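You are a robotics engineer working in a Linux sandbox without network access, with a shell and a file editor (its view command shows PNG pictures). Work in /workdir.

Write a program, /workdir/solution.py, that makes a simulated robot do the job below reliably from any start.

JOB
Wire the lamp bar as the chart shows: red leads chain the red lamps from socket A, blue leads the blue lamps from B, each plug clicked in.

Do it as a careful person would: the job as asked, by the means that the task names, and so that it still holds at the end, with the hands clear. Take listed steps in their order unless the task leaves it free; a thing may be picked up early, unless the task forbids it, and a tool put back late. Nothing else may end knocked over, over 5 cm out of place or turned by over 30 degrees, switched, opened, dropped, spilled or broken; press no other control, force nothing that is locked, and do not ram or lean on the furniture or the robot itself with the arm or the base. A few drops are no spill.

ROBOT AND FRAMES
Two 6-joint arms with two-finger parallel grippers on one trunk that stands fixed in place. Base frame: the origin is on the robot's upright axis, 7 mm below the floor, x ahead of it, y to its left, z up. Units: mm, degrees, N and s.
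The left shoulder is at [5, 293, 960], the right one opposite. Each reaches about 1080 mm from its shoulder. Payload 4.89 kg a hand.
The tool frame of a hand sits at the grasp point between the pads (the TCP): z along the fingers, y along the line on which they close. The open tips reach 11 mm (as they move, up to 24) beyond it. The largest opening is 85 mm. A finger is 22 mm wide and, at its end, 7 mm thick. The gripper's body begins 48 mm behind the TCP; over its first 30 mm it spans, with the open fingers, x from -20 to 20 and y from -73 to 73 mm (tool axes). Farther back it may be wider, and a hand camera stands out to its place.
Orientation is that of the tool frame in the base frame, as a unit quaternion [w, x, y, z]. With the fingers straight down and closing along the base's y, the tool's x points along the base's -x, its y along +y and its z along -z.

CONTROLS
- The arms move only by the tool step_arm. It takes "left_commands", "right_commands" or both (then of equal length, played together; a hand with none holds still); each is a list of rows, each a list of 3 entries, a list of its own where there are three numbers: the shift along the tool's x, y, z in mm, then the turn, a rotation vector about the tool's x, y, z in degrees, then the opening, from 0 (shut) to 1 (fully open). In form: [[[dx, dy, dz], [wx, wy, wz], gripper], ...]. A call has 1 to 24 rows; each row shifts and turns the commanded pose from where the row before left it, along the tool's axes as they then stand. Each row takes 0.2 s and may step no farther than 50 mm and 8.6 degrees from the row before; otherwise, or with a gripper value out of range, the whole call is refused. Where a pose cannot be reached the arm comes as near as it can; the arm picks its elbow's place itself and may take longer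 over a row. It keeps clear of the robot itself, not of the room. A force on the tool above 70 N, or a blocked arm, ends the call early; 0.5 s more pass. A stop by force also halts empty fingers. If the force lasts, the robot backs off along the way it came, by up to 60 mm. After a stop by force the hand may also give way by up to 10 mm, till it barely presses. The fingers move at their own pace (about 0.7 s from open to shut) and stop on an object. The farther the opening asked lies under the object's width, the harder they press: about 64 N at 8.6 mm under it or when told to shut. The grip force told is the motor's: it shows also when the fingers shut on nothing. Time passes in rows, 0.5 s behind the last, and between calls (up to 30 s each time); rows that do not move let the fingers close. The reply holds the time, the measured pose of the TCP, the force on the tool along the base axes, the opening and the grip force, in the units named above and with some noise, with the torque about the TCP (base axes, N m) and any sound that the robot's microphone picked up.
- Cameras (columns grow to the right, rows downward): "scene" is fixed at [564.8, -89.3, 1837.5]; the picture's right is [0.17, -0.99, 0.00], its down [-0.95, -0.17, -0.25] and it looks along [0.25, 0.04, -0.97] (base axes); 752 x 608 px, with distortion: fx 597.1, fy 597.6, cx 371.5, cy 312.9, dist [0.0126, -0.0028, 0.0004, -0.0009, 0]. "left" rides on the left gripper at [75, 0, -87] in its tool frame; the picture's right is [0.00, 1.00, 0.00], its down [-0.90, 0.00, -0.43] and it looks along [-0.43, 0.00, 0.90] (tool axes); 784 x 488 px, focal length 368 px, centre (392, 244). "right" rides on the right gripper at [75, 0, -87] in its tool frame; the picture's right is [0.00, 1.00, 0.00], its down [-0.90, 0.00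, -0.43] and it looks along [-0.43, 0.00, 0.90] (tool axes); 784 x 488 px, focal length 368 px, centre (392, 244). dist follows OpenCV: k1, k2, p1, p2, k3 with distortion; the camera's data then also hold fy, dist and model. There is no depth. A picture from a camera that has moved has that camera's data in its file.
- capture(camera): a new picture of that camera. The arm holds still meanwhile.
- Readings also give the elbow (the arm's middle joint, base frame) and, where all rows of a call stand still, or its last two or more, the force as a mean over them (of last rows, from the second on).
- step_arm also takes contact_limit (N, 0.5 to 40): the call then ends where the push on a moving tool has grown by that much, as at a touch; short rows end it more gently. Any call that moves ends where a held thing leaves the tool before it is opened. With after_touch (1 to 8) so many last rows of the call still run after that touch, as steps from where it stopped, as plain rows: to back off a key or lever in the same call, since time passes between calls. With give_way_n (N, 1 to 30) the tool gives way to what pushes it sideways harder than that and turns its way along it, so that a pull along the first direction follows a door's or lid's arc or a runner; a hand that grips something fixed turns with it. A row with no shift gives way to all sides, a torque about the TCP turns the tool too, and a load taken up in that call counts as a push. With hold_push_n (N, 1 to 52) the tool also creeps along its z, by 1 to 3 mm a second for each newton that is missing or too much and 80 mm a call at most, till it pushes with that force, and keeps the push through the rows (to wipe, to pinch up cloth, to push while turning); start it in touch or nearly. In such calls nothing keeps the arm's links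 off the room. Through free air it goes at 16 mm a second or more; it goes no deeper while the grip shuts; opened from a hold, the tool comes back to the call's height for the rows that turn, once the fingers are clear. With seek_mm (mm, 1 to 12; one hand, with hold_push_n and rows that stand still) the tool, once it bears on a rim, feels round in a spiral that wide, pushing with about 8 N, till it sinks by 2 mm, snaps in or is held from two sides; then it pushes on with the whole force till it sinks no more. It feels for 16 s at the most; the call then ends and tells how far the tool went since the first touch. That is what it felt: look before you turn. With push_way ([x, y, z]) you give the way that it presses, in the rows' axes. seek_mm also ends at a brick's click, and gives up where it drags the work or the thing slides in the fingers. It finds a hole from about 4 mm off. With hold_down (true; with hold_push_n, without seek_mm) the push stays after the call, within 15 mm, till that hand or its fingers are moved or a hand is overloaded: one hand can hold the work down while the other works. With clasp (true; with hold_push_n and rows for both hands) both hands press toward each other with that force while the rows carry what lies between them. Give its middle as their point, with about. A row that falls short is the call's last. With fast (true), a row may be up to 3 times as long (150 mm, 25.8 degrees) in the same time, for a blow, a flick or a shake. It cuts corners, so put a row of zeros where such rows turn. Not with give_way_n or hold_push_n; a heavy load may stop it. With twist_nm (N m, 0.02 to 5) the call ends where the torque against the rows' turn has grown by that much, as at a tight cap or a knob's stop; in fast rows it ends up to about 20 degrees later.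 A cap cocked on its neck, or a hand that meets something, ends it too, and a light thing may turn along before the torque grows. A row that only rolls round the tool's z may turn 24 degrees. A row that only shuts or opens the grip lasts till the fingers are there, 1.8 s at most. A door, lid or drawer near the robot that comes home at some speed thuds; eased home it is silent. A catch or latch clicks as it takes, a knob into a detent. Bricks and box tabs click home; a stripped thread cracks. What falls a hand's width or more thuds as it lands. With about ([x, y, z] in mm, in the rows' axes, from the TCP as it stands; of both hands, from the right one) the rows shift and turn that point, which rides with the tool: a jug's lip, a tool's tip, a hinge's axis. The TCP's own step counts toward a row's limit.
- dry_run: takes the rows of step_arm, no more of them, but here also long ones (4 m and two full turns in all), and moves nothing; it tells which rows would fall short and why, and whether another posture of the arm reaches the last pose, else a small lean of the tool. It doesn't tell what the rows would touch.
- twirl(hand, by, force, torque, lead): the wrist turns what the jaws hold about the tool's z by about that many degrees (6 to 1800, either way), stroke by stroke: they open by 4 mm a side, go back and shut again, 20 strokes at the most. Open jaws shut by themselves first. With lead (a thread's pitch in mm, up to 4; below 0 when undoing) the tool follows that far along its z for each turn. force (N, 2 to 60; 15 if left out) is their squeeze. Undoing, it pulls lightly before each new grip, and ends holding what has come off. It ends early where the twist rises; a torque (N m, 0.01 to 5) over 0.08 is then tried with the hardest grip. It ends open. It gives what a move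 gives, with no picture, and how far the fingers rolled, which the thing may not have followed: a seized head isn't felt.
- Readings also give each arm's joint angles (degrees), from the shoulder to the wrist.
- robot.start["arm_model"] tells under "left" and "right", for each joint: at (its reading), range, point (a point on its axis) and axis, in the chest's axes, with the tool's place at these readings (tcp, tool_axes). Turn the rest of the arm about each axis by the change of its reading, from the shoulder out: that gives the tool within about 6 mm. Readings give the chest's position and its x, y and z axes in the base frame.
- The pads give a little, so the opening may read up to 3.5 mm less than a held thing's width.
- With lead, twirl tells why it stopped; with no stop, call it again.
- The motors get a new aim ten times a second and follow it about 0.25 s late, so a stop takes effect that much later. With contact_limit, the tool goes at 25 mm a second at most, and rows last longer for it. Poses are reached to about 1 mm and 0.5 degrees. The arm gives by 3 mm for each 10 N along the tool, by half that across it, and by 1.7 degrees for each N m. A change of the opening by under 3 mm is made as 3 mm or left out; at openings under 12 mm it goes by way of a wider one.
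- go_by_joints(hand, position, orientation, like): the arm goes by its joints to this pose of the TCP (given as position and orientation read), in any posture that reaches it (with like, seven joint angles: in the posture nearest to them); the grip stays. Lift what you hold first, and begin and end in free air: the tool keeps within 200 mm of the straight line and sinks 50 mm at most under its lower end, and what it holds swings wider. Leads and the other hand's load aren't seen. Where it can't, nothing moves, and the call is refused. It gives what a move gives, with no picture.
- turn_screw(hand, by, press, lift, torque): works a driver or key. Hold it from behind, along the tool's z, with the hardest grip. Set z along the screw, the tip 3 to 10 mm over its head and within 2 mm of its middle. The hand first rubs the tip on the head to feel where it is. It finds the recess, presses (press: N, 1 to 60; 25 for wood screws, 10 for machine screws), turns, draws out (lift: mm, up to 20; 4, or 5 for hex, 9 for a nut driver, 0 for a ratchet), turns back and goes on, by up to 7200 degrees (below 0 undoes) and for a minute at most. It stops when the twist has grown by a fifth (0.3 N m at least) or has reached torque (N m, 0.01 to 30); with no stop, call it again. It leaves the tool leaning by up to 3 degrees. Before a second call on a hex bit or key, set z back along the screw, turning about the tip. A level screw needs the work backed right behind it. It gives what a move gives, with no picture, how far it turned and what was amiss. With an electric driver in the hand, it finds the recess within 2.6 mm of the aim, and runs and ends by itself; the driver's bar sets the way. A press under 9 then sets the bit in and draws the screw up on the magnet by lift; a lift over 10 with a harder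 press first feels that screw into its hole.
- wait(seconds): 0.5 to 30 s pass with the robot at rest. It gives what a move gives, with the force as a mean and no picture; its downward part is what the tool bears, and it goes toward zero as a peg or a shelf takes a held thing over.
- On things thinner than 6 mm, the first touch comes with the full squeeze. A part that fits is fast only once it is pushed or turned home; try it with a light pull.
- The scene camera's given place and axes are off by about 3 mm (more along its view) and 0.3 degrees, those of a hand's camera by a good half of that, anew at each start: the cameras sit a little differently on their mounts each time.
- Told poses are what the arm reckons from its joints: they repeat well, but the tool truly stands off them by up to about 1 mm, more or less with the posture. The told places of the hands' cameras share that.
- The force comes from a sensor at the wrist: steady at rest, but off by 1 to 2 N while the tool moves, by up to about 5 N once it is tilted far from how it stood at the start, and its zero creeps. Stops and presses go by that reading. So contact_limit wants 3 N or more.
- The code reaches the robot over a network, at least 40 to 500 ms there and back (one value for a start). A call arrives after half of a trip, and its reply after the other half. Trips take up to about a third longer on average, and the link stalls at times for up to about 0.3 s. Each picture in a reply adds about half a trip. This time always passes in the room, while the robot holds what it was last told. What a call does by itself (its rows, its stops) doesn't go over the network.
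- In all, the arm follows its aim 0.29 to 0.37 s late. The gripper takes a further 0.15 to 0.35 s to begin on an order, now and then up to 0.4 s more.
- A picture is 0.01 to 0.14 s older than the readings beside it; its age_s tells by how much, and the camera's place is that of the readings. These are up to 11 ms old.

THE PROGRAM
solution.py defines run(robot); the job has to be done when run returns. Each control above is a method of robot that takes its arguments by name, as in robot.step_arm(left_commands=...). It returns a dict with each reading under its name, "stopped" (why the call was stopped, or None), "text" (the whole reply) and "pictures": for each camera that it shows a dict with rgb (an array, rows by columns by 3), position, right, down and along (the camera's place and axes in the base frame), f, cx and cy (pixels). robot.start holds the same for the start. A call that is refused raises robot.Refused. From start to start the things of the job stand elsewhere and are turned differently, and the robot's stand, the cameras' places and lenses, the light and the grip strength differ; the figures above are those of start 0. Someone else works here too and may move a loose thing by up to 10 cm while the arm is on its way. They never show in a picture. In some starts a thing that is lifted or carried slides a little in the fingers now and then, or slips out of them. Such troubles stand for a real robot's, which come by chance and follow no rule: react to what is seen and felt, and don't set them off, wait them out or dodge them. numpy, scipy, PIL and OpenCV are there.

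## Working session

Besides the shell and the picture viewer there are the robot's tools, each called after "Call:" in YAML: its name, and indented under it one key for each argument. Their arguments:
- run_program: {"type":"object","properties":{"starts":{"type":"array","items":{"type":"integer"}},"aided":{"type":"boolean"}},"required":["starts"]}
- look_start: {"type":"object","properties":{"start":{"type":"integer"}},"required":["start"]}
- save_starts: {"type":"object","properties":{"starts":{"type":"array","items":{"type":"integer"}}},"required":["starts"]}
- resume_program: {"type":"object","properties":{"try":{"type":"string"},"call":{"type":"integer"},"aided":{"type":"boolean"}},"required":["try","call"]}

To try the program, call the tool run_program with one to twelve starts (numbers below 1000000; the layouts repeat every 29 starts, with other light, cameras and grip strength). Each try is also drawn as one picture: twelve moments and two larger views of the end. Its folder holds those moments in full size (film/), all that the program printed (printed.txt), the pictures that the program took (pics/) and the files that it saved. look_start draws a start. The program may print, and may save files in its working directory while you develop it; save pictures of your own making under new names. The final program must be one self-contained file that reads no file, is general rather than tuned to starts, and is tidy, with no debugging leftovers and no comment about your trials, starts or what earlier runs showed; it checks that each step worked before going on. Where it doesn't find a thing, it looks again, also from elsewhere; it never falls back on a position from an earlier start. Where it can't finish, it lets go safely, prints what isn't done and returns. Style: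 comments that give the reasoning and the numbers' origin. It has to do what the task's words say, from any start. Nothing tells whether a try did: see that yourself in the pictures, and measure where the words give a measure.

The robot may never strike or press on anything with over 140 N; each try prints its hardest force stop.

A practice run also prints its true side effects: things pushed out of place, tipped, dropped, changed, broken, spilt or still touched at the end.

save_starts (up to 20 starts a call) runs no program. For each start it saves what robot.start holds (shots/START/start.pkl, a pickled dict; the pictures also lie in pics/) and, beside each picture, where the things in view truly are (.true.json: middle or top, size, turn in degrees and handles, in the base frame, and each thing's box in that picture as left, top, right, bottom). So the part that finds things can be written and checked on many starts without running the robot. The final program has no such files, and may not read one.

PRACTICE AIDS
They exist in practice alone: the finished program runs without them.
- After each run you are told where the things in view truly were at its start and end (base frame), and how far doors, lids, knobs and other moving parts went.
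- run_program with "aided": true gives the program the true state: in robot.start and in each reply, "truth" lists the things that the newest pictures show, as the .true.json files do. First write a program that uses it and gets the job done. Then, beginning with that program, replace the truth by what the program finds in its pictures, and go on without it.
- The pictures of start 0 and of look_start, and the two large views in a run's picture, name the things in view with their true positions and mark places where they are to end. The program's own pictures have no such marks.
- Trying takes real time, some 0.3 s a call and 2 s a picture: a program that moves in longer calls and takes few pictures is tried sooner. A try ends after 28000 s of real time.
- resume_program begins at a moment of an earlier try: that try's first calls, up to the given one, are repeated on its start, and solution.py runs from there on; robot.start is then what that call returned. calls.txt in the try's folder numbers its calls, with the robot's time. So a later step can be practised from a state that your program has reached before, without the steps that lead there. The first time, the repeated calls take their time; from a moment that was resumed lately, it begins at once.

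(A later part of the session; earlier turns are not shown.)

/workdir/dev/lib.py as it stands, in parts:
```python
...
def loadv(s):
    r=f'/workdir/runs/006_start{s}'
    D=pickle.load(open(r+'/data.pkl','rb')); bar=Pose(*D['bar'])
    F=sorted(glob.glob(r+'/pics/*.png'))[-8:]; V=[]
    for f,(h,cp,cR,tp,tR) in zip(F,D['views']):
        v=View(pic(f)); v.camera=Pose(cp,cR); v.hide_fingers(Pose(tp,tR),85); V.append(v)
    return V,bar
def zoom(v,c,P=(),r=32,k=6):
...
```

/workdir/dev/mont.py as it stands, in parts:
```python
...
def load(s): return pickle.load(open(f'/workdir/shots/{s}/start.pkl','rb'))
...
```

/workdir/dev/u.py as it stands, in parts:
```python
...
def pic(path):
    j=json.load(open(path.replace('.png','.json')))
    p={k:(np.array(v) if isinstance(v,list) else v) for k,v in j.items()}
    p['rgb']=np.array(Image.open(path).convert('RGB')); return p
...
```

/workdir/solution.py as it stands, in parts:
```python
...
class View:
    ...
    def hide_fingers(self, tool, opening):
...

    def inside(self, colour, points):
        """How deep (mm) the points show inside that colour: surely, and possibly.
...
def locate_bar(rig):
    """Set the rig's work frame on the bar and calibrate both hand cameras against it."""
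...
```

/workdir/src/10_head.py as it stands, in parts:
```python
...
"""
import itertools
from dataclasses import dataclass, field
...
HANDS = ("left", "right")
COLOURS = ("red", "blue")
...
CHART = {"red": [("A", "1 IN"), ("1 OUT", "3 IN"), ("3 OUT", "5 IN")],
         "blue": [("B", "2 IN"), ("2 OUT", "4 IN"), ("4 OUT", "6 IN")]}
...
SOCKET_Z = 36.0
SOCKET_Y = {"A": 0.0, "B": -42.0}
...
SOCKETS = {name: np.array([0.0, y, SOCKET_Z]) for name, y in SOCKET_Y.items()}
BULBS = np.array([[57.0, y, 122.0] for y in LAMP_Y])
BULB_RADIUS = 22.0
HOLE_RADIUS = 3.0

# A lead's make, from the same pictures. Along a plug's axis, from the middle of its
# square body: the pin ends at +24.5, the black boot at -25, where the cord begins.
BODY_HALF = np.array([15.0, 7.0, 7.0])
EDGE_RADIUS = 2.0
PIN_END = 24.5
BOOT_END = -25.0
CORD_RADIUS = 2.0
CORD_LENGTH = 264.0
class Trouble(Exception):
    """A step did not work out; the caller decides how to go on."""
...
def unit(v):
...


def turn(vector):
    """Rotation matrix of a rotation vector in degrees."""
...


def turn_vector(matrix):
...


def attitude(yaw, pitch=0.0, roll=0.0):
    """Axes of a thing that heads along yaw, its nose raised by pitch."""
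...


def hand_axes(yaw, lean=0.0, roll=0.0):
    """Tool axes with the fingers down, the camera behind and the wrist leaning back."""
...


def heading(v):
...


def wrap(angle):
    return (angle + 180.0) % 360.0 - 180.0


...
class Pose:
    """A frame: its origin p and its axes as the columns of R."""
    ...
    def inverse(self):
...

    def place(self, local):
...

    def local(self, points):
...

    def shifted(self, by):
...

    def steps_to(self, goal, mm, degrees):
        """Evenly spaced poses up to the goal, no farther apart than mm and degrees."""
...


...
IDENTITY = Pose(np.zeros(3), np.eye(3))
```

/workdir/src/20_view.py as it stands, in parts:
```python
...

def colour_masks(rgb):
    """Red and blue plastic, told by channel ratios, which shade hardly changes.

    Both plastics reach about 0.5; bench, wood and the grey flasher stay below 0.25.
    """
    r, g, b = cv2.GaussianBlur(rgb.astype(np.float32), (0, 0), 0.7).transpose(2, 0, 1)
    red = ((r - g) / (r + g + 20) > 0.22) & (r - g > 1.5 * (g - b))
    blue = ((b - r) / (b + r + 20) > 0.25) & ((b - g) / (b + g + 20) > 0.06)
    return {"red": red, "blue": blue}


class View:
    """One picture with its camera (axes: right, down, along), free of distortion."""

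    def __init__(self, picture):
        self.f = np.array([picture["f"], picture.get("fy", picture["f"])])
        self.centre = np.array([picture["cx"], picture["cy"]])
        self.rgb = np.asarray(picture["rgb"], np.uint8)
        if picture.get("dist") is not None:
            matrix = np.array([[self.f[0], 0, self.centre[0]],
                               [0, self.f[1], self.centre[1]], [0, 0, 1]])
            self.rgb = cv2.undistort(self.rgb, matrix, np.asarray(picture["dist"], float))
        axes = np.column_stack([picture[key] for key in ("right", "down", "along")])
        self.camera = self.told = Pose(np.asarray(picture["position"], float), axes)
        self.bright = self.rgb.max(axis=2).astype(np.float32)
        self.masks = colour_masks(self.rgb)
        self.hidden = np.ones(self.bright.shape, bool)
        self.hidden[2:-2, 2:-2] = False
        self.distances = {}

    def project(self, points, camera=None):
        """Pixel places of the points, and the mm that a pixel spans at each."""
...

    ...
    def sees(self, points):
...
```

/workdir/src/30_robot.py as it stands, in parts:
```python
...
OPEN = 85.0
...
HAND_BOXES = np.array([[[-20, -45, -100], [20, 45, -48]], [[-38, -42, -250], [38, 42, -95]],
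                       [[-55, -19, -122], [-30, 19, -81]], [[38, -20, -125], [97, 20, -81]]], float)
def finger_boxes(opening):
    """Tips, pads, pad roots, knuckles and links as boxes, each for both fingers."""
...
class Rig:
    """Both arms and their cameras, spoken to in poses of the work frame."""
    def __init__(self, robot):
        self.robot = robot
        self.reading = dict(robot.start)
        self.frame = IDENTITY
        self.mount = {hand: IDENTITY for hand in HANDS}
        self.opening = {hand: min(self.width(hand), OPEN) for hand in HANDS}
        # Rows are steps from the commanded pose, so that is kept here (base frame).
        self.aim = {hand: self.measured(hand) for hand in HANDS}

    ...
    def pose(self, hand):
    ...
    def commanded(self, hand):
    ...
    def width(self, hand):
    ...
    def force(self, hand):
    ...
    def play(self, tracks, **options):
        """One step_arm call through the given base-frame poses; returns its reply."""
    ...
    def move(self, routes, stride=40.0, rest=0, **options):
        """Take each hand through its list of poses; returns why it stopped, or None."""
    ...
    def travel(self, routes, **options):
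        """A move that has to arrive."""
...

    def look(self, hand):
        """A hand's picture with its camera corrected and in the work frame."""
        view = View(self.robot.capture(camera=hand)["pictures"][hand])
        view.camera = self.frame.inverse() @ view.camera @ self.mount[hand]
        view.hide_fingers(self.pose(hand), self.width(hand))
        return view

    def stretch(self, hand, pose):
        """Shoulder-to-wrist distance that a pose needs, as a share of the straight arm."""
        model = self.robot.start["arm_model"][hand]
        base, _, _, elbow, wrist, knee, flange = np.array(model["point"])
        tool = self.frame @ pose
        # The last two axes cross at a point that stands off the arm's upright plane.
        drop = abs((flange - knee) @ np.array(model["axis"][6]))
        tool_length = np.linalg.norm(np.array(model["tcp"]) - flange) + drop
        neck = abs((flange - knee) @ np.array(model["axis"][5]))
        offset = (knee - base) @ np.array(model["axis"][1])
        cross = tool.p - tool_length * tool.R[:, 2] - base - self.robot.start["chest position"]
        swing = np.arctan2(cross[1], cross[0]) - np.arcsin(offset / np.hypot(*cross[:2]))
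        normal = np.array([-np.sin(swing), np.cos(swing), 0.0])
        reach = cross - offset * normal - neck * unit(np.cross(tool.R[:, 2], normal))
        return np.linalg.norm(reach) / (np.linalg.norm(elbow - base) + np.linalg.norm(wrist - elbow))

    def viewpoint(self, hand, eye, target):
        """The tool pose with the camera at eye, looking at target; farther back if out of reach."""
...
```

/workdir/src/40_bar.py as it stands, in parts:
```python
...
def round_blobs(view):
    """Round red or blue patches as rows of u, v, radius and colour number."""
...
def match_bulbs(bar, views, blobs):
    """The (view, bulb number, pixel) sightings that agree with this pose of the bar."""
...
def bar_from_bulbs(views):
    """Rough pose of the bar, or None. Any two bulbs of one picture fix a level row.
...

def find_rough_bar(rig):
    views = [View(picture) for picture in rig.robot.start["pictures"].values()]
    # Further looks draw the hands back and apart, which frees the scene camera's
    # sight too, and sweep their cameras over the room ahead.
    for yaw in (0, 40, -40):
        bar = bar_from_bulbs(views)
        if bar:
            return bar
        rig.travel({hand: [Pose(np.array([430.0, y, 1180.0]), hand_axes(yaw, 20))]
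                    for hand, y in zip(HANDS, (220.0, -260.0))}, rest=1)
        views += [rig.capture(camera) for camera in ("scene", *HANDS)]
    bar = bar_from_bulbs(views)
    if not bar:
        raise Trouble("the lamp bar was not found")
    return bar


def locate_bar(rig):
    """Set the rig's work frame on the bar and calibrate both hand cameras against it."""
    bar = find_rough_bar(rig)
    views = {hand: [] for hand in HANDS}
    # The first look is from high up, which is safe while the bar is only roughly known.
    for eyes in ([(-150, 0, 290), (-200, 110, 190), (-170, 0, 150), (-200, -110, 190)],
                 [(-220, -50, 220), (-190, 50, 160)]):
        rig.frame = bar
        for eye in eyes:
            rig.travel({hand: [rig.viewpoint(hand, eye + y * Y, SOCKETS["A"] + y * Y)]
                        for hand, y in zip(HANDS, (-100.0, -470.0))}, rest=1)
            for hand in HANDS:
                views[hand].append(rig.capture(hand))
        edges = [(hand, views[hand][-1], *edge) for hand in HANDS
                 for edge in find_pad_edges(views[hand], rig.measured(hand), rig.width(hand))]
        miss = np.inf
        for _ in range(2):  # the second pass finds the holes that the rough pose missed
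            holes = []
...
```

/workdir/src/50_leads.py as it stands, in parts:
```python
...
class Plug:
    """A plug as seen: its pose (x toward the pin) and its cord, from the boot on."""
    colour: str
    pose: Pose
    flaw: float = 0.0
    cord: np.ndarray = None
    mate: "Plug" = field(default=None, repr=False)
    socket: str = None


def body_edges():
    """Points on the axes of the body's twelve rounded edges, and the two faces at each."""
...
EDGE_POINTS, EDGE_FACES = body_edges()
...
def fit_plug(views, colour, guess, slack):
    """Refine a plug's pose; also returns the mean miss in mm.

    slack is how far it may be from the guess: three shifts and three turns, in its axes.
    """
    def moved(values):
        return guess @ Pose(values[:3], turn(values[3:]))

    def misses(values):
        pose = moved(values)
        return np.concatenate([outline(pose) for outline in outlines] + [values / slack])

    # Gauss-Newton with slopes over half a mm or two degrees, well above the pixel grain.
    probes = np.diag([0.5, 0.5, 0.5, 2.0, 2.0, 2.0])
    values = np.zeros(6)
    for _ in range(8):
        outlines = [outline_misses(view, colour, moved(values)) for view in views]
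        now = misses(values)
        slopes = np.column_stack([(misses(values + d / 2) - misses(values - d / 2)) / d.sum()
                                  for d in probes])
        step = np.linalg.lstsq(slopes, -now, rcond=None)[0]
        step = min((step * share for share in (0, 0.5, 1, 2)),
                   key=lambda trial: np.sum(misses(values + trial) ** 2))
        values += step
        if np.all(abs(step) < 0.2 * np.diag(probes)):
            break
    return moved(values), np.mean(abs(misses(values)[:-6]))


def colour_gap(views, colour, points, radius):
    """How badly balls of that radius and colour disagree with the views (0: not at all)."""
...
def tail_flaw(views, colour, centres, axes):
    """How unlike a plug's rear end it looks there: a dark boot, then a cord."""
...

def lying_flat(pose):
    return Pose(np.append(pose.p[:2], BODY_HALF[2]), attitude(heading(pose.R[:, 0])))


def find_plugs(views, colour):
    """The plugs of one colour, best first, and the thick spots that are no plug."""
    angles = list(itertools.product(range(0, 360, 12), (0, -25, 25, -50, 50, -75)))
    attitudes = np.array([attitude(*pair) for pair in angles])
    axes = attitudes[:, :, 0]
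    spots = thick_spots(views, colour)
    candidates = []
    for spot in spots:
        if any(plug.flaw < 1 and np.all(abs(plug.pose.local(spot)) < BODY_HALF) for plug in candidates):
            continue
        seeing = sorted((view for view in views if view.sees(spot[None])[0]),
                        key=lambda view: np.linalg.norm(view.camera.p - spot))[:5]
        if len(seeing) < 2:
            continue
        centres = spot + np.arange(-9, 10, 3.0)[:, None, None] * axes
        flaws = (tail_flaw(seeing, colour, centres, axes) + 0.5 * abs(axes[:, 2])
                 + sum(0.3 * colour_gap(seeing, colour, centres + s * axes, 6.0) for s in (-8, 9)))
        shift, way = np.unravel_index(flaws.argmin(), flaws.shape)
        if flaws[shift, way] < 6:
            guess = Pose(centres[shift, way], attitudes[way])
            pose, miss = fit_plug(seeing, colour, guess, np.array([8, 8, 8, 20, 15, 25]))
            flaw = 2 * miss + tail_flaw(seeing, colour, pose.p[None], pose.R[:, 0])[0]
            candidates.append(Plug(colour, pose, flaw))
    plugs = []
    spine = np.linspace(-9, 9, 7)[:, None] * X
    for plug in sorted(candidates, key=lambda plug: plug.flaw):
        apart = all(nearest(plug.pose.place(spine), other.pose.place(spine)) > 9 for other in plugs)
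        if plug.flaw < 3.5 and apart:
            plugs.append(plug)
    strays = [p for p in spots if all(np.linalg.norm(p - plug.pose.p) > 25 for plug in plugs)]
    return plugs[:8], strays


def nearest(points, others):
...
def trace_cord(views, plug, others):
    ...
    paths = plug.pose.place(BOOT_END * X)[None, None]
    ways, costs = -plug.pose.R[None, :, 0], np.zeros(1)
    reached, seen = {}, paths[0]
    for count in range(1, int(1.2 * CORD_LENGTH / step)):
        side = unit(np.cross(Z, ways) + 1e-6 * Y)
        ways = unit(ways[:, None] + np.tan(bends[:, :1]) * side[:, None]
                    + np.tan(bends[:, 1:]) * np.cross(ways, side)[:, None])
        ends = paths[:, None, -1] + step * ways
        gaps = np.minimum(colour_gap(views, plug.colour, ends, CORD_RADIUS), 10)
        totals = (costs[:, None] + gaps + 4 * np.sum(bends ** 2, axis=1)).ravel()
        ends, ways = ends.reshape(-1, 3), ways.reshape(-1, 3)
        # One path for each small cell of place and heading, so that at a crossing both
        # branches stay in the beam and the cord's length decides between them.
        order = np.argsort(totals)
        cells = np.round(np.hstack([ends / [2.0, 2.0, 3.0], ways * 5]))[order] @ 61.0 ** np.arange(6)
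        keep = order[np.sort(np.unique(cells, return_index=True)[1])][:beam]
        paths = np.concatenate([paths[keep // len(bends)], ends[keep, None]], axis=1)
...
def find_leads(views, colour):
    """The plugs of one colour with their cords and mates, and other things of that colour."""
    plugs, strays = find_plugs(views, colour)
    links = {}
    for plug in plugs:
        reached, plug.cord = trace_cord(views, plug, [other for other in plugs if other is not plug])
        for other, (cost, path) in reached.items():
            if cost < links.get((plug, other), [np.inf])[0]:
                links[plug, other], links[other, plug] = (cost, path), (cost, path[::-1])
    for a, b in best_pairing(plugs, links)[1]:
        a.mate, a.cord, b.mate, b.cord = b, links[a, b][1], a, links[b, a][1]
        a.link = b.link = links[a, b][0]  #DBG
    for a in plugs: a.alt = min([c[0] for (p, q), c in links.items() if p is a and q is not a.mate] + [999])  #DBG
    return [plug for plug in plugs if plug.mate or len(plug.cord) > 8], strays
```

View /workdir/v/m.png

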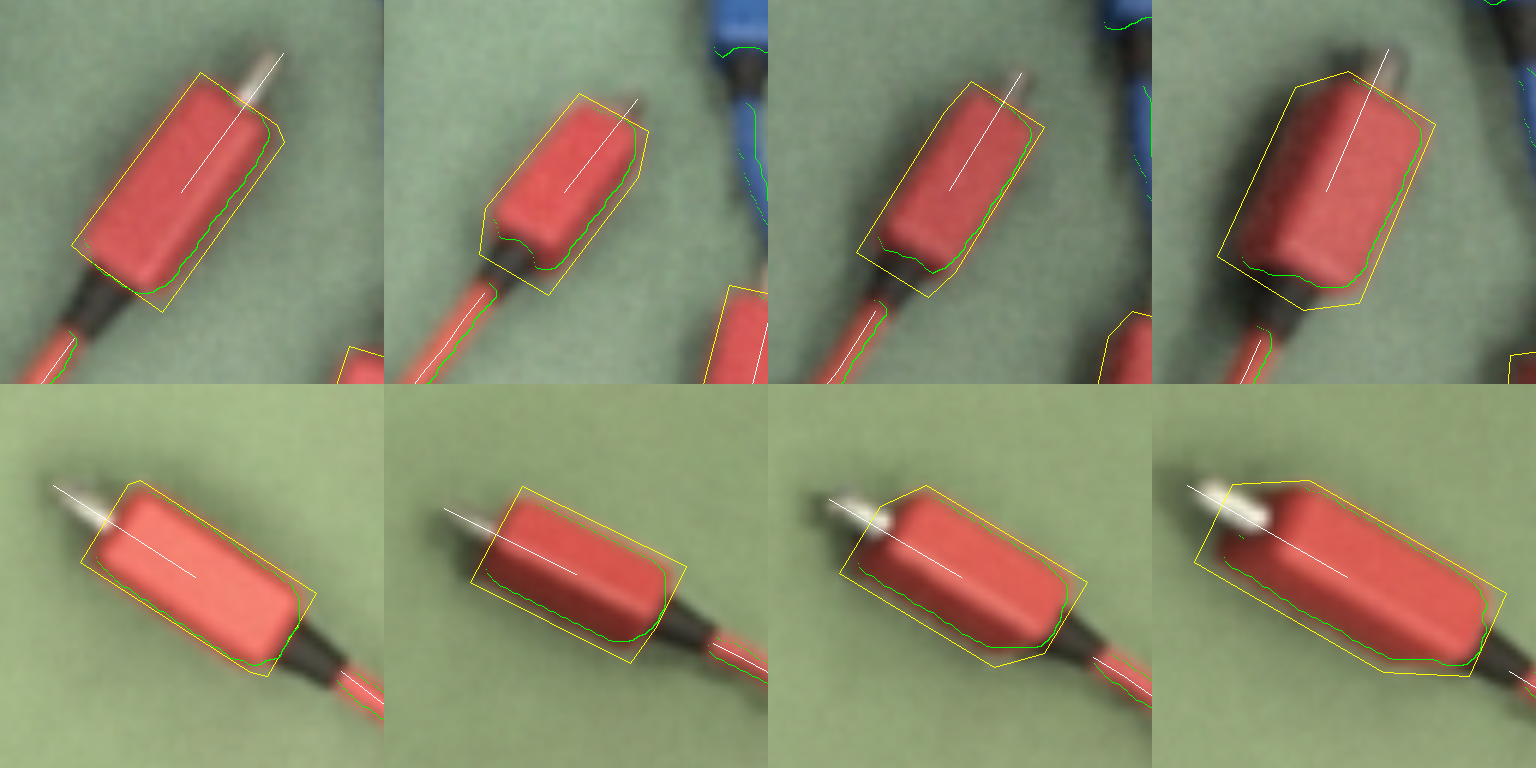

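```bash
cd /workdir; cat > dev/b.py <<'E'
from lib import *
import types
R=[]
for s in range(40):
    d=load(s)
    V=[View(p) for p in d['pictures'].values()]
    bar=bar_from_bulbs(V)
    G=np.stack(np.meshgrid(np.arange(-190,-40,10.),np.arange(-600,0,10.),[0]),-1).reshape(-1,3)
    for v in V:
        uv=v.project(bar.place(G))[0][v.sees(bar.place(G))].astype(int); c=v.rgb[uv[:,1],uv[:,0]].astype(float); c=c[c.max(1)>85]; m=np.median(c,0); R.append(m/m[1])
print(np.mean(R,0),np.std(R,0)); N=np.mean(R,0)
for s in (0,1,4,6,7,21,26,28):
    V,bar=loadv(s);P=[]
    for col in COLOURS: P+=[p for p in find_leads(V,col)[0] if p.mate and p.flaw<1.3]
    for v in V[2:4]:
        im=cv2.GaussianBlur(v.rgb.astype(np.float32),(0,0),.7)
        def at(Q,im): Q=np.array(Q); uv=v.project(Q[v.sees(Q)])[0].round().astype(int); return im[uv[:,1],uv[:,0]]
        m=np.median(at(G,im),0); r,g,b=(im*N/(m/m[1])).transpose(2,0,1)
        u=(r-g)/(r+g+20); w=(2*b-r-g)/(2*b+r+g+40); hue=(g-b)/(r+g+20)
        cord=lambda c:np.vstack([p.cord for p in P if p.colour==c]); body=lambda c:[p.pose.p for p in P if p.colour==c]
        dl=lambda a:cv2.dilate(a,np.ones((3,3)))
        wood=[[-5,y,7] for y in range(-600,0,5)]
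        q=lambda a,p=50:np.percentile(a,p) if len(a) else np.nan
        print(s,m,'red cord,body,hue',np.array([q(at(cord('red'),dl(u)),15),q(at(body('red'),u)),q(at(body('red'),hue))]),'wood',np.array([q(at(wood,u),80),q(at(wood,hue),20)]),'blue',np.array([q(at(cord('blue'),dl(w)),15),q(at(body('blue'),w)),q(at([[0,y,22] for y in range(-50,10,3)],w),90)]))
E
cd dev; python3 b.py
```

```text
[0.89 1.   0.89] [0.05 0.   0.06]
0 [153.23 172.89 146.81] red cord,body,hue [ 0.3   0.39 -0.01] wood [0.05 0.11] blue [0.24 0.32 0.01]
0 [148.34 170.09 143.67] red cord,body,hue [ 0.34  0.44 -0.06] wood [0.05 0.1 ] blue [0.23 0.28  nan]
1 [141.28 149.1  137.84] red cord,body,hue [0.32 0.41 0.02] wood [0.04 0.09] blue [0.22 0.33 0.01]
1 [136.68 148.72 139.74] red cord,body,hue [0.31 0.39 0.05] wood [0.05 0.1 ] blue [0.25 0.33  nan]
4 [118.48 141.57 128.05] red cord,body,hue [0.33 0.43 0.03] wood [0.05 0.1 ] blue [0.28 0.37 0.01]
4 [159.06 159.79 155.83] red cord,body,hue [0.29 0.37 0.03] wood [0.04 0.1 ] blue [0.26 0.32  nan]
6 [146.13 163.24 119.52] red cord,body,hue [ 0.3   0.41 -0.03] wood [0.07 0.07] blue [0.28 0.37 0.05]
6 [136.05 144.29 128.69] red cord,body,hue [ 0.32  0.41 -0.03] wood [0.07 0.07] blue [0.28 0.36  nan]
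7 [136.84 163.73 158.06] red cord,body,hue [ 0.36  0.43 -0.01] wood [0.05 0.1 ] blue [0.25 0.33 0.01]
7 [155.09 189.52 170.64] red cord,body,hue [0.39 0.48 0.  ] wood [0.04 0.09] blue [0.26 0.38  nan]
21 [105.64 132.57 112.31] red cord,body,hue [ 0.36  0.46 -0.04] wood [0.08 0.09] blue [0.27 0.35 0.03]
21 [119.35 137.02 125.92] red cord,body,hue [0.36 0.41 0.  ] wood [0.07 0.1 ] blue [0.24 0.28  nan]
26 [155.88 168.98 157.12] red cord,body,hue [ 0.35  0.47 -0.03] wood [0.08 0.11] blue [0.27 0.39 0.02]
26 [146.63 177.98 162.21] red cord,body,hue [ 0.28  0.43 -0.01] wood [0.02 0.08] blue [0.24 0.35  nan]
28 [125.23 138.59 124.2 ] red cord,body,hue [ 0.33  0.43 -0.04] wood [0.07 0.09] blue [0.28 0.35 0.02]
28 [121.11 140.46 123.5 ] red cord,body,hue [ 0.37  0.46 -0.04] wood [0.08 0.09] blue [0.24 0.34  nan]
```

```bash
cd /workdir; python3 - <<'E'
p='/workdir/src/20_view.py'; s=open(p).read()
a=s.index('def colour_masks'); b=s.index('class View')
s=s[:a]+'''def colour_masks(rgb, cast):
    """Red and blue plastic, told by channel ratios, which shade hardly changes.

    With the camera's cast taken out, the red plastic reads about 0.42 and the blue 0.34,
    the bench -0.05, wood and flasher under 0.09. The limits lie near half way.
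    """
    even = cv2.GaussianBlur(rgb.astype(np.float32), (0, 0), 0.7) * np.float32(cast[1] / cast)
    r, g, b = cv2.split(even)
    return {"red": (r - g) / (r + g + 20) > 0.17,
            "blue": (2 * b - r - g) / (2 * b + r + g + 40) > 0.14}


'''+s[b:]
s=s.replace("def __init__(self, picture):","def __init__(self, picture, cast=None):")
s=s.replace("        self.masks = colour_masks(self.rgb)\n","""        if cast is None:
            cast = np.median(self.rgb[::8, ::8], axis=(0, 1)) + 1.0  # the room is mostly grey
        self.masks = colour_masks(self.rgb, cast)
""")
open(p,'w').write(s)
p='/workdir/src/30_robot.py'; s=open(p).read()
s=s.replace('["pictures"][hand])','["pictures"][hand], self.cast[hand])')
s=s.replace("        self.opening = {","        self.cast = dict.fromkeys(HANDS)\n        self.opening = {")
open(p,'w').write(s)
p='/workdir/src/40_bar.py'; s=open(p).read()
s=s.replace('''def find_rough_bar''','''def colour_cast(views, bar):
    """How a camera shows grey, judged by the pale green bench in front of the bar."""
    ground = bar.place(list(itertools.product(range(-180, -30, 10), range(-600, 0, 10), [0])))
    shades = []
    for view in views:
        u, v = view.project(ground[view.sees(ground)])[0].astype(int).T
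        shades.append(view.rgb[v, u] + 1.0)
    shades = np.vstack(shades)
    return np.median(shades / shades[:, 1:2], axis=0) / BENCH_COLOUR


def find_rough_bar''')
s=s.replace('''            rig.frame = bar
            return''','''            rig.frame = bar
            rig.cast = {hand: colour_cast(views[hand], bar) for hand in HANDS}
            return''')
open(p,'w').write(s)
p='/workdir/src/10_head.py'; s=open(p).read()
s=s.replace("HOLE_RADIUS = 3.0\n","HOLE_RADIUS = 3.0\nBENCH_COLOUR = np.array([0.89, 1.0, 0.89])\n")
open(p,'w').write(s)
p='/workdir/dev/lib.py'; s=open(p).read()
s=s.replace('''    return V,bar''','''    for k in (0,1):
        c=colour_cast(V[k::2],IDENTITY)
        for v in V[k::2]: v.masks=colour_masks(v.rgb,c)
    return V,bar''')
open(p,'w').write(s)
E
cat > dev/b.py <<'E'
import lib
from lib import *
print([ (len(match_bulbs(b,V,[round_blobs(v) for v in V])) if b else None) for s in range(40) for V in [[View(p) for p in load(s)['pictures'].values()]] for b in [bar_from_bulbs(V)]])
D=[]
for s in (0,1,4,7,21):
    V,bar=loadv(s)
    for q in [t for t in json.load(open(f'/workdir/shots/{s}/pics/000_scene.true.json'))['things'] if 'barrel' in t['name']][::2]:
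        c=bar.local(q['centre']); g=Pose(c,bar.R.T@attitude(q['yaw']+90))
        D.append((sorted([v for v in V if v.sees(c)],key=lambda v:np.linalg.norm(v.camera.p-c))[:5],q['name'].split()[0],g))
for r,h,e in [(2,7,-25),(3,7,-25),(3,6.7,-25),(3.5,7,-25),(2.5,6.7,-25),(3,6.7,-25.7)]:
    lib.EDGE_RADIUS=r; lib.BODY_HALF=np.array([8+h,h,h]); lib.BOOT_END=e; lib.EDGE_POINTS,lib.EDGE_FACES=lib.body_edges()
    E=[]
    for V,c,g in D:
        p,m=fit_plug(V,c,g,np.array([8,8,8,20,15,25])); E.append([*g.local(p.p),*turn_vector(g.R.T@p.R),m*10])
    print(r,h,e,np.mean(E,0),np.std(E,0))
E
cd dev; python3 b.py
```

```text
[14, 12, 12, 13, 9, 12, 11, 10, 12, 13, 11, 11, 11, 11, 12, 11, 13, 9, 13, 11, 12, 12, 11, 12, 11, 11, 12, 10, 10, 13, 12, 11, 11, 11, 10, 10, 10, 11, 12, 11]
2 7 -25 [-0.28  0.32 -0.21  0.35  2.    0.    2.41] [0.42 0.41 0.65 6.24 1.56 0.62 0.4 ]
3 7 -25 [-0.21  0.28  0.13 -0.11  0.6  -0.02  1.72] [0.46 0.39 0.68 3.86 1.17 0.52 0.32]
3 6.7 -25 [ 0.04  0.24  0.59 -0.78  0.04  0.01  1.62] [0.46 0.41 0.7  4.   1.44 0.5  0.24]
3.5 7 -25 [-0.15  0.27  0.44 -0.28  0.32  0.04  1.67] [0.46 0.4  0.67 3.33 1.25 0.49 0.3 ]
2.5 6.7 -25 [-0.04  0.26  0.28 -0.28  0.32 -0.02  1.61] [0.46 0.39 0.68 2.73 1.42 0.55 0.26]
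3 6.7 -25.7 [ 0.02  0.24  0.6  -0.74 -0.08 -0.    1.68] [0.48 0.4  0.71 4.09 1.61 0.56 0.25]
```

```bash
cd /workdir; df -h . | tail -1; sed -i 's/^EDGE_RADIUS = 2.0/EDGE_RADIUS = 3.0/' src/10_head.py
python3 - <<'E'
p='/workdir/src/50_leads.py'; s=open(p).read()
s=s.replace("    socket: str = None\n","    socket: str = None  # the one it sits in\n    goal: str = None  # the one it belongs in\n")
s=s.replace("+ [values / slack])","+ [0.3 * values / slack])")
s=s.replace('''in its axes.
    """
    def moved''','''in its axes.
    That much is weighed like the 0.3 mm to which an outline is found.
    """
    def moved''')
s=s.replace("np.array([8, 8, 8, 20, 15, 25])","(6, 6, 6, 6, 8, 15)")
s=s.replace('''def lying_flat(pose):
    return Pose(np.append(pose.p[:2], BODY_HALF[2]), attitude(heading(pose.R[:, 0])))
''','''def settled(pose):
    """The pose without its roll, which the jaws undo; exactly flat if it is nearly so."""
    yaw, pitch = heading(pose.R[:, 0]), slope(pose.R[:, 0])
    if abs(pitch) < 4 and abs(pose.p[2] - BODY_HALF[2]) < 2:
        return Pose(np.append(pose.p[:2], BODY_HALF[2]), attitude(yaw))
    return Pose(pose.p, attitude(yaw, pitch))


def socket_of(pose):
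    """The socket that the pin of a plug so placed is in, if any."""
    tip = pose.place(PIN_END * X)
    for name, socket in SOCKETS.items():
        if tip[0] > 1.5 and np.linalg.norm((tip - socket)[1:]) < 6:
            return name
    return None
''')
s=s.replace('''            flaw = 2 * miss + tail_flaw(seeing, colour, pose.p[None], pose.R[:, 0])[0]
            candidates.append(Plug(colour, pose, flaw))''','''            flaw = 3 * miss + 0.5 * tail_flaw(seeing, colour, pose.p, pose.R[:, 0])
            candidates.append(Plug(colour, settled(pose), flaw, socket=socket_of(pose)))''')
s=s.replace("view.sees(spot[None])[0]","view.sees(spot)")
s=s.replace('''    strays = [p for p in spots if all(np.linalg.norm(p - plug.pose.p) > 25 for plug in plugs)]
    return plugs[:8], strays''','''    return plugs[:8], spots''')
s=s.replace("best first, and the thick spots that are no plug.","best first, and all its thick spots.")
s=s.replace("    plugs, strays = find_plugs(views, colour)","    plugs, spots = find_plugs(views, colour)")
s=s.replace('''    return [plug for plug in plugs if plug.mate or len(plug.cord) > 8], strays
''','''    plugs = [plug for plug in plugs if plug.mate or (plug.flaw < 1.6 and len(plug.cord) > 5)]
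    return plugs, [p for p in spots if all(np.linalg.norm(p - plug.pose.p) > 25 for plug in plugs)]
''')
s=s.replace('''        for other, (cost, path) in reached.items():
''','''        for other, (cost, path) in reached.items():
            # Real plugs have flaws below 1.2; corners of other things come near 2.5.
            cost += 50 * sum(max(end.flaw - 1.2, 0) for end in (plug, other))
''')
s=s.replace("colour_gap(views, plug.colour, ends, CORD_RADIUS)","colour_gap(views, plug.colour, ends, 0.75 * CORD_RADIUS)")
s+='''# Camera places for a survey, as x, y from the middle of a hand's half of the bench, z,
# and the x that it looks at. The first round covers the bench; the others add sight
# lines from low in front (past the bench's edge), from steep above and from wide.
SURVEY_MIDDLE = {"left": -50.0, "right": -520.0}
SURVEY_ROUNDS = [[(-150, -120, 340, -45), (-330, -40, 330, -90), (-230, 40, 360, -160),
                  (-150, 120, 340, -45)],
                 [(-400, 90, 270, -190), (-120, 0, 290, -30), (-400, -110, 270, -190)],
                 [(-260, -170, 400, -150), (-260, 190, 400, -150)]]


@dataclass
class Scene:
    plugs: list
    strays: list

    @property
    def leads(self):
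        return [(a, b) for a, b in itertools.combinations(self.plugs, 2) if a.mate is b]

    @property
    def complete(self):
        return all(sum(a.colour == colour for a, _ in self.leads) == len(CHART[colour])
                   for colour in COLOURS)


def read_scene(views):
    red, blue = (find_leads(views, colour) for colour in COLOURS)
    return Scene(red[0] + blue[0], red[1] + blue[1])


def survey(rig):
    """Look over the bench, from more places if need be, till all six leads are traced."""
    rig.opening = dict.fromkeys(HANDS, OPEN)
    views, scenes = [], []
    for stations in SURVEY_ROUNDS:
        for x, y, z, ahead in stations:
            rig.travel({hand: [rig.viewpoint(hand, (x, y + middle, z), (ahead, y + middle, 0))]
                        for hand, middle in SURVEY_MIDDLE.items()}, rest=1)
            views += [rig.look(hand) for hand in HANDS]
        scenes.append(read_scene(views))
        if scenes[-1].complete:
            return scenes[-1]
    return max(scenes, key=lambda scene: len(scene.leads))


'''
open(p,'w').write(s)
p='/workdir/src/10_head.py'; s=open(p).read()
s=s.replace('''def wrap(''','''def slope(v):
    return np.degrees(np.arctan2(v[..., 2], np.hypot(v[..., 0], v[..., 1])))


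def wrap(''')
open(p,'w').write(s)
p='/workdir/src/30_robot.py'; s=open(p).read()
s=s.replace('''def look(self, hand):''','''def look(self, hand, past_fingers=True):''')
s=s.replace('''        view.hide_fingers(self.pose(hand), self.width(hand))''','''        if past_fingers:
            view.hide_fingers(self.pose(hand), self.width(hand))''')
s=s.replace('''        normal = np.array([-np.sin(swing)''','''        # The last joint turns 175 degrees either way from the arm's plane.
        if abs(heading(-pose.R[:, 0]) + heading(self.frame.R[:, 0]) - np.degrees(swing)) > 160:
            return np.inf
        normal = np.array([-np.sin(swing)''')
open(p,'w').write(s)
E
cat > src/60_plan.py <<'E'
# ------------------------------------------------------------------ room for the hand

MAX_STRETCH = 0.975  # leaves the elbow bent by 25 degrees
STANDOFF = 4.0  # between pin and box before the push: more than all errors together
HOVER = 55.0  # fingertips above a grip for the last look: clears seated plugs and cords
# The bench reaches well beyond the bar's ends and over 220 mm in front of it.
LAY_LOW, LAY_HIGH = np.array([-175.0, -680.0]), np.array([-45.0, 10.0])


def balls(points, radius):
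    points = np.reshape(points, (-1, 3))
    return np.column_stack([points, np.broadcast_to(radius, len(points))])


def bar_balls():
    """The bar's near side as balls: base board, faces, tops, lamp holders and bulbs."""
    section = ([(-6, z) for z in (2, 7, 12)] + [(0, z) for z in range(17, 65, 5)]
               + [(x, 62) for x in range(8, 90, 10)])
    shell = [(x, y, z) for y in np.arange(-655, 36, 5.0) for x, z in section]
    return np.vstack([balls(shell, 0.0)] + [balls(BULBS - drop * Z, BULB_RADIUS + 2)
                                            for drop in (-3, 20, 45)])


def plug_balls(pose):
    ends = pose.place(np.outer([-22, -18, 18, 22], X))
    return np.vstack([balls(pose.place(EDGE_POINTS), EDGE_RADIUS), balls(ends, [3, 4, 2.8, 2.8])])


def cord_balls(cord):
    return balls(np.vstack([cord, (cord[1:] + cord[:-1]) / 2]), CORD_RADIUS)


BAR_BALLS = bar_balls()


def box_gap(boxes, tool, things):
    """The least distance between boxes that ride on the tool and a set of balls."""
    local = tool.local(things[:, :3])
    near = np.all((local > boxes[:, 0].min(axis=0) - 35) & (local < boxes[:, 1].max(axis=0) + 35), axis=1)
    beyond = np.maximum(boxes[:, 0] - local[near, None], local[near, None] - boxes[:, 1])
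    gaps = np.linalg.norm(np.maximum(beyond, 0), axis=2) + np.minimum(beyond.max(axis=2), 0)
    return np.min(gaps - things[near, 3:], initial=10.0)


class Surroundings:
    """What lies about one plug. Its own body and its first cord points are left out."""

    def __init__(self, scene, plug, own_cord=slice(0, 4), own_body=False):
        bodies = [plug_balls(other.pose) for other in scene.plugs if other is not plug or own_body]
        self.things = np.vstack(bodies + [balls(scene.strays, 14.0)])
        self.solids = np.vstack([self.things, BAR_BALLS])
        others = [other for other in scene.plugs if other not in (plug, plug.mate)]
        self.other_cords = np.vstack([balls([], 0)] + [cord_balls(other.cord) for other in others])
        self.cords = np.vstack([self.other_cords, cord_balls(plug.cord[:own_cord.start]),
                                cord_balls(plug.cord[own_cord.stop:])])

    def spare(self, tool, opening, mind_cords=True):
        """Room (mm) that the hand has beyond its safety margins; below zero it can't go there.

        Cords only matter under and between the pads: the rest of the hand bends them aside.
        """
        fingers = finger_boxes(opening)
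        jaws = np.array([[[-11, -opening / 2, -48], [11, opening / 2, fingers[0, 1, 2]]]])
        camera_height = tool.place([[97, 0, -81], [97, 0, -125]])[:, 2].min()
        room = min(box_gap(np.vstack([fingers, jaws]), tool, self.solids) - 1.2,
                   box_gap(HAND_BOXES, tool, self.solids) - 4.0, camera_height - 10.0)
        if mind_cords and room > 0:
            room = min(room, box_gap(np.vstack([fingers[:4], jaws]), tool, self.cords) - 0.7)
        return room

    def open_ground(self, places):
        """Distance, seen from above, from each place to the nearest other plug or cord."""
        things = np.vstack([self.things, self.other_cords, balls([1e3, 0, 0], 0)])
        return cKDTree(things[:, :2]).query(places[..., :2])[0]


def hands_for(rig, poses):
    """The hands that reach all these poses, the less stretched one first."""
    # Neither works at the other's end of the bench, where that could not make way.
    sides = {"left": min(pose.p[1] for pose in poses) > -500,
             "right": max(pose.p[1] for pose in poses) < -110}
    stretch = {hand: max(rig.stretch(hand, pose) for pose in poses) for hand in HANDS if sides[hand]}
    return sorted((hand for hand in stretch if stretch[hand] < MAX_STRETCH), key=stretch.get)


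@dataclass
class Grip:
    """A way to take hold: the tool's pose in the held part's frame, and the opening before."""
    hand: str
    tool: Pose
    opening: float


def astride(lean, along, aside, depth, yaw=0.0):
    """The tool astride a part's x axis, the pads' lowest corners depth below that axis."""
    axes = hand_axes(yaw, lean)
    tilt = np.radians(lean)
    reach = 24.0 - (depth - 11.0 * abs(np.sin(tilt))) / np.cos(tilt)
    return Pose(np.array([along, aside, 0.0]) - reach * axes[:, 2], axes)


def before_socket(name):
    return Pose(SOCKETS[name] - (PIN_END + STANDOFF) * X, np.eye(3))


def plug_grip(rig, plug, around):
    """The best grip from which the plug can go into its socket, or None.

    Leaning back 10 degrees keeps the hand's block off the bulbs, and more adds reach.
    The tips go to 1.2 mm above the bench, so that the pads cover the body's sides.
    """
    if plug.pose.p[2] < 3 or abs(heading(plug.pose.R[:, 0])) > 140 or abs(slope(plug.pose.R[:, 0])) > 50:
        return None
    options = []
    for lean in (10, 17, 24):
        tool = astride(lean, -2, 0, 5.8)
        for hand in hands_for(rig, [plug.pose @ tool, before_socket(plug.goal).shifted(15 * X) @ tool])[:1]:
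            for along, (opening, aside), depth in itertools.product(
                    (-2, 1, -5, -8), ((24, 0), (19, 0), (22, 2), (22, -2), (32, 0)), (5.8, 4.3)):
                cost = 0.25 * (lean - 10) + 0.3 * abs(along + 2) + 0.2 * abs(opening - 24)
                options.append((cost + 0.5 * abs(aside) + 5.8 - depth,
                                Grip(hand, astride(lean, along, aside, depth), opening)))
    best, best_cost = None, np.inf
    for cost, grip in sorted(options, key=lambda option: option[0]):
        if cost >= best_cost:
            break
        room = around.spare(plug.pose @ grip.tool, grip.opening)
        if room > 0 and cost + max(3 - room, 0) < best_cost:
            best, best_cost = grip, cost + max(3 - room, 0)
    return best


def carry_route(rig, start, goal, grip, around):
    """Plug poses that lead to the goal: as low as what lies between allows, or None.

    Low, because a plug that slips then falls only a little and its mate stays lying.
    """
    lying = np.vstack([around.things, around.other_cords])
    for back, extra in itertools.product((0, 15, 35, 60), (0, 15)):
        corners = [start, start.shifted(-back * X), goal.shifted(-(back + 8) * X)]
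        line = np.vstack([np.linspace(a.p, b.p, 25) for a, b in zip(corners, corners[1:])])
        passed = lying[cKDTree(line[:, :2]).query(lying[:, :2])[0] < 24]
        height = np.max(passed[:, 2] + passed[:, 3] + BODY_HALF[2] + 5, initial=SOCKET_Z) + extra
        route = [pose.shifted((height - pose.p[2]) * Z) for pose in corners] + [goal]
        poses = [pose for a, b in zip(route, route[1:]) for pose in a.steps_to(b, 10, 8)]
        if all(around.spare(pose @ grip.tool, 2 * BODY_HALF[1], mind_cords=False) > 0
               and pose.place(PIN_END * X)[0] < -3
               and rig.stretch(grip.hand, pose @ grip.tool) < MAX_STRETCH + 0.01 for pose in poses):
            return route
    return None


# ------------------------------------------------------------------ what goes where, and when

def winding(cord):
    """How far a cord turns anticlockwise along its way, seen from above."""
    return wrap(np.diff(heading(np.diff(cord, axis=0)))).sum()


def assign_goals(scene):
    """Give each traced lead a line of the chart and each of its plugs a socket."""
    def cost(left, right, line):
        # From a U's left plug the cord turns anticlockwise; the other way it would kink.
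        total = 150.0 * (winding(left.cord) < -60)
        for plug, name in zip((left, right), line):
            total += np.linalg.norm(plug.pose.p - SOCKETS[name]) ** 2 / 200
            total += 1e4 * (plug.socket not in (None, name))
        return total

    for colour, lines in CHART.items():
        leads = [lead for lead in scene.leads if lead[0].colour == colour][:len(lines)]
        plans = [[min((*lead, line), (*lead[::-1], line), key=lambda choice: cost(*choice))
                  for lead, line in zip(leads, order)] for order in itertools.permutations(lines)]
        for left, right, line in min(plans, key=lambda plan: sum(cost(*choice) for choice in plan)):
            left.goal, right.goal = line


def forecast(lead, seated):
    """Roughly where a lead will lie with these plugs seated: plug places and its whole line."""
    poses = [plug.pose for plug in lead]
    cord = lead[0].cord
    if any(flag and plug.socket != plug.goal for plug, flag in zip(lead, seated)):
        for k, plug in enumerate(lead):
            home, other = SOCKETS[plug.goal], SOCKETS[plug.mate.goal]
            place = home - BODY_HALF[0] * X
            if not seated[k]:
                # The cord's spring spreads the U to about 70 mm and drags the free plug on.
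                side = np.sign(home[1] - other[1])
                spread = np.clip(side * (plug.pose.p[1] - other[1]), 70, 170)
                ahead = min(plug.pose.p[0] - 0.3 * plug.mate.pose.p[0], -32)
                place = np.array([ahead, other[1] + side * spread, BODY_HALF[2]])
            poses[k] = Pose(place, np.eye(3))
        a, b = (pose.place(BOOT_END * X) for pose in poses)
        t = np.linspace(0, np.pi, 45)[:, None]
        arcs = [a + (b - a) * (1 - np.cos(t)) / 2 - bulge * np.sin(t) * X for bulge in range(40, 140, 5)]
        cord = min(arcs, key=lambda arc: abs(np.linalg.norm(np.diff(arc, axis=0), axis=1).sum() - CORD_LENGTH))
    bodies = [plug_balls(pose)[:, :3] for pose in poses]
    return [pose.p[:2] for pose in poses], np.vstack([cord] + bodies)[:, :2]


def order_of_work(scene):
    """The loose plugs, the best one to seat next first.

    A seated lead arches over the bench and may come to lie on plugs that are still loose.
    All orders are weighed by how often a plug would be covered when its turn comes.
    """
    leads = [lead for lead in scene.leads if lead[0].goal]
    stages = list(itertools.product((False, True), repeat=2))
    shapes = [{stage: forecast(lead, stage) for stage in stages} for lead in leads]

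    @functools.cache
    def hindrance(n, stage, end, m, other_stage):
        place, line = shapes[n][stage][0][end], shapes[m][other_stage][1]
        covered = np.clip((34 - nearest(place[None], line)) / 14, 0, 1)
        way = np.linspace(place, SOCKETS[leads[n][end].goal][:2], 20)
        # Carried out over a seated loop, a cord that runs under it would hook round it.
        return covered + 0.3 * (any(other_stage) and nearest(way, line) < 6)

    def step_cost(state, n, end):
        after = list(state)
        after[n] = (True, state[n][1]) if end == 0 else (state[n][0], True)
        return rest_cost(tuple(after)) + sum(hindrance(n, state[n], end, m, stage)
                                             for m, stage in enumerate(state) if m != n)

    def open_ends(state):
        return [(n, end) for n, stage in enumerate(state) for end in (0, 1) if not stage[end]]

    @functools.cache
    def rest_cost(state):
        return min((step_cost(state, *move) for move in open_ends(state)), default=0.0)

    now = tuple(tuple(plug.socket == plug.goal for plug in lead) for lead in leads)
    costs = {}
    for n, end in open_ends(now):
        plug = leads[n][end]
        # Other things equal: finish a lead once begun, and spread a U rather than fold it,
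        # so that the free plug is not pushed toward the bench's ends.
        outward = np.sign(SOCKET_Y[plug.goal] - SOCKET_Y[plug.mate.goal])
        folds = np.clip(1 - outward * (SOCKET_Y[plug.goal] - plug.mate.pose.p[1]) / 80, 0, 2)
        costs[plug] = step_cost(now, n, end) + (0.1 + 0.4 * folds) * (not any(now[n]))
    return sorted(costs, key=costs.get)


# ------------------------------------------------------------------ drawing a plug clear

@dataclass
class Shift:
    """Take a lead by a part of that thickness and slide it: the tool's pose before and after."""
    hand: str
    opening: float
    thickness: float
    start: Pose
    end: Pose


def holds_on_lead(rig, scene, plug):
    """Free places to take a lead near one plug: (cord index or None for the body, Shift)."""
    parts = [(None, plug.pose)] if plug.pose.p[2] > 3 and abs(slope(plug.pose.R[:, 0])) < 30 else []
    for index in (*range(2, 8), *range(9, 34, 3)):
        if index + 2 < len(plug.cord) and plug.cord[index, 2] > -1:
            way = plug.cord[index - 2] - plug.cord[index + 2]
            if abs(slope(way)) < 45:
                parts.append((index, Pose(plug.cord[index], attitude(heading(way)))))
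    for index, part in parts:
        if index is None:
            around, opening, thickness = Surroundings(scene, plug), 21.0, 2 * BODY_HALF[1]
        else:
            around = Surroundings(scene, plug, slice(max(index - 4, 0), index + 5), own_body=index > 2)
            opening, thickness = 13.0, 2 * CORD_RADIUS
        depth = min(part.p[2] - 1.0, 8.0)
        for yaw in (0, 180):
            for lean in (0, 9):
                tool = part @ astride(lean, 0, 0, depth, yaw)
                hands = hands_for(rig, [tool])
                if hands and abs(heading(-tool.R[:, 0])) < 125 and around.spare(tool, opening) > 0:
                    yield index, Shift(hands[0], opening, thickness, tool, tool)
                    break


def trailed(chain, pulls):
    """Where a chain of points ends up when its first is pulled by each of the pulls."""
    links = np.linalg.norm(np.diff(chain, axis=0), axis=1)
    points = np.tile(chain[:, None, :2], (1, len(pulls), 1))
    for k, link in enumerate(links):  # what hangs or arches is first laid out flat
        way = chain[k + 1] - chain[k] if chain[k + 1, 2] > -2 else chain[k + 1] - chain[0]
        points[k + 1] = points[k] + link * unit(way[:2])
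    for _ in range(20):
        points[0] += pulls[:, :2] / 20
        for k, link in enumerate(links):
            gap = points[k + 1] - points[k]
            points[k + 1] = points[k] + unit(gap) * np.minimum(np.linalg.norm(gap, axis=1), link)[:, None]
    return points


def plan_shift(rig, scene, plug, chance):
    """A slide that brings a plug onto open ground, pointing at the bar; or None.

    Held by its body or just behind the boot, a plug moves with the hand; held farther
    along the cord it trails behind. chance varies the choice from one try to the next.
    """
    moves = np.array(list(itertools.product(range(0, 360, 20), (20, 35, 55, 80, 110, 140),
                                            (0, -35, 35, -70, 70, -110, 110))), float)
    bearing, length, spin = moves.T
    pulls = length[:, None] * np.column_stack([np.cos(np.radians(bearing)), np.sin(np.radians(bearing)), 0 * spin])
    around = Surroundings(scene, plug, slice(0, len(plug.cord)))
    home = SOCKETS[plug.goal] if plug.goal else plug.pose.p

    def badness(places, yaws):
        # Lying across, a plug needs more distance from the boxes for the hand's width.
        near_side = places + np.outer(25 * abs(np.sin(np.radians(yaws))), [1, 0])
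        return (np.maximum(36 - around.open_ground(places), 0) + 0.25 * np.maximum(abs(wrap(yaws)) - 50, 0)
                + np.maximum(np.maximum(LAY_LOW - places, near_side - LAY_HIGH), 0).sum(axis=1)
                + 0.02 * abs(places[:, 1] - home[1]))

    options = []
    for index, hold in holds_on_lead(rig, scene, plug):
        pivot = plug.pose.p if index is None else plug.cord[index]
        arms = np.array([attitude(angle) @ (plug.pose.p - pivot) for angle in spin])
        cost = badness((pivot + pulls + arms)[:, :2], heading(plug.pose.R[:, 0]) + spin)
        if index is not None:
            chain = trailed(np.vstack([plug.cord[index::-1], plug.pose.p]), pulls)
            limp = 1.0 if plug.pose.p[2] < 0 else np.clip((index - 1) / 8, 0, 1)
            cost = ((1 - limp) * cost + limp * badness(chain[-1], heading(chain[-1] - chain[-2]))
                    + 2 + 0.15 * index)
        # The rest of the cord has to stay slack, so that the other plug is left alone.
        slack = 6.0 * (len(plug.cord) - (index or 0)) - np.linalg.norm(pivot + pulls - plug.cord[-1], axis=1)
        cost += 0.04 * length + 0.03 * abs(spin) + chance.uniform(0, 2, len(cost)) + chance.uniform(0, 2)
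        cost += 0.3 * np.maximum(LAY_LOW[0] - 30 - (pivot + pulls)[:, 0], 0)
        options += [(cost[k], hold, pivot, k) for k in np.flatnonzero(slack > 25)]
    for _, hold, pivot, k in sorted(options, key=lambda option: option[0])[:1500]:
        end = Pose(pivot + pulls[k], attitude(spin[k])) @ hold.start.shifted(-pivot)
        poses = [pose.shifted(SLIDE_LIFT * Z) for pose in hold.start.steps_to(end, 10, 10)]
        if (abs(heading(-hold.start.R[:, 0]) + spin[k]) < 125 and hold.hand in hands_for(rig, [end])
                and all(around.spare(pose, hold.thickness) > 0 for pose in poses[::-1])):
            print_dbg("shift", round(_, 1), pivot.round(), moves[k])  #DBG
            return Shift(hold.hand, hold.opening, hold.thickness, hold.start, end)
    return None


E
sed -i 's/^import itertools/import functools\nimport itertools/' src/10_head.py
sed -i 's/^# The bench reaches well/SLIDE_LIFT = 7.0  # fingertips pass over cords that lie on the bench\n&/' src/60_plan.py
cat > src/70_work.py <<'E'
# ------------------------------------------------------------------ handling

TOUCH = 5.0  # N; just above what the wrist sensor is off by while it moves
TUG = 10.0  # N; a cord that pulls this hard is caught, long before it could tear
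CLEAR_HEIGHT = 200.0  # a TCP this high passes over the bulbs
MAX_MOVES = 60  # twelve do it when nothing goes wrong


def reach_over(rig, hand, tool, opening, span):
    """Bring a hand above a grip while the other makes way for work over that span of y."""
    other = HANDS[hand == "left"]
    y = max(max(span) + 380, 0) if other == "left" else min(min(span) - 380, -570)
    hover = tool.shifted(-HOVER * tool.R[:, 2])
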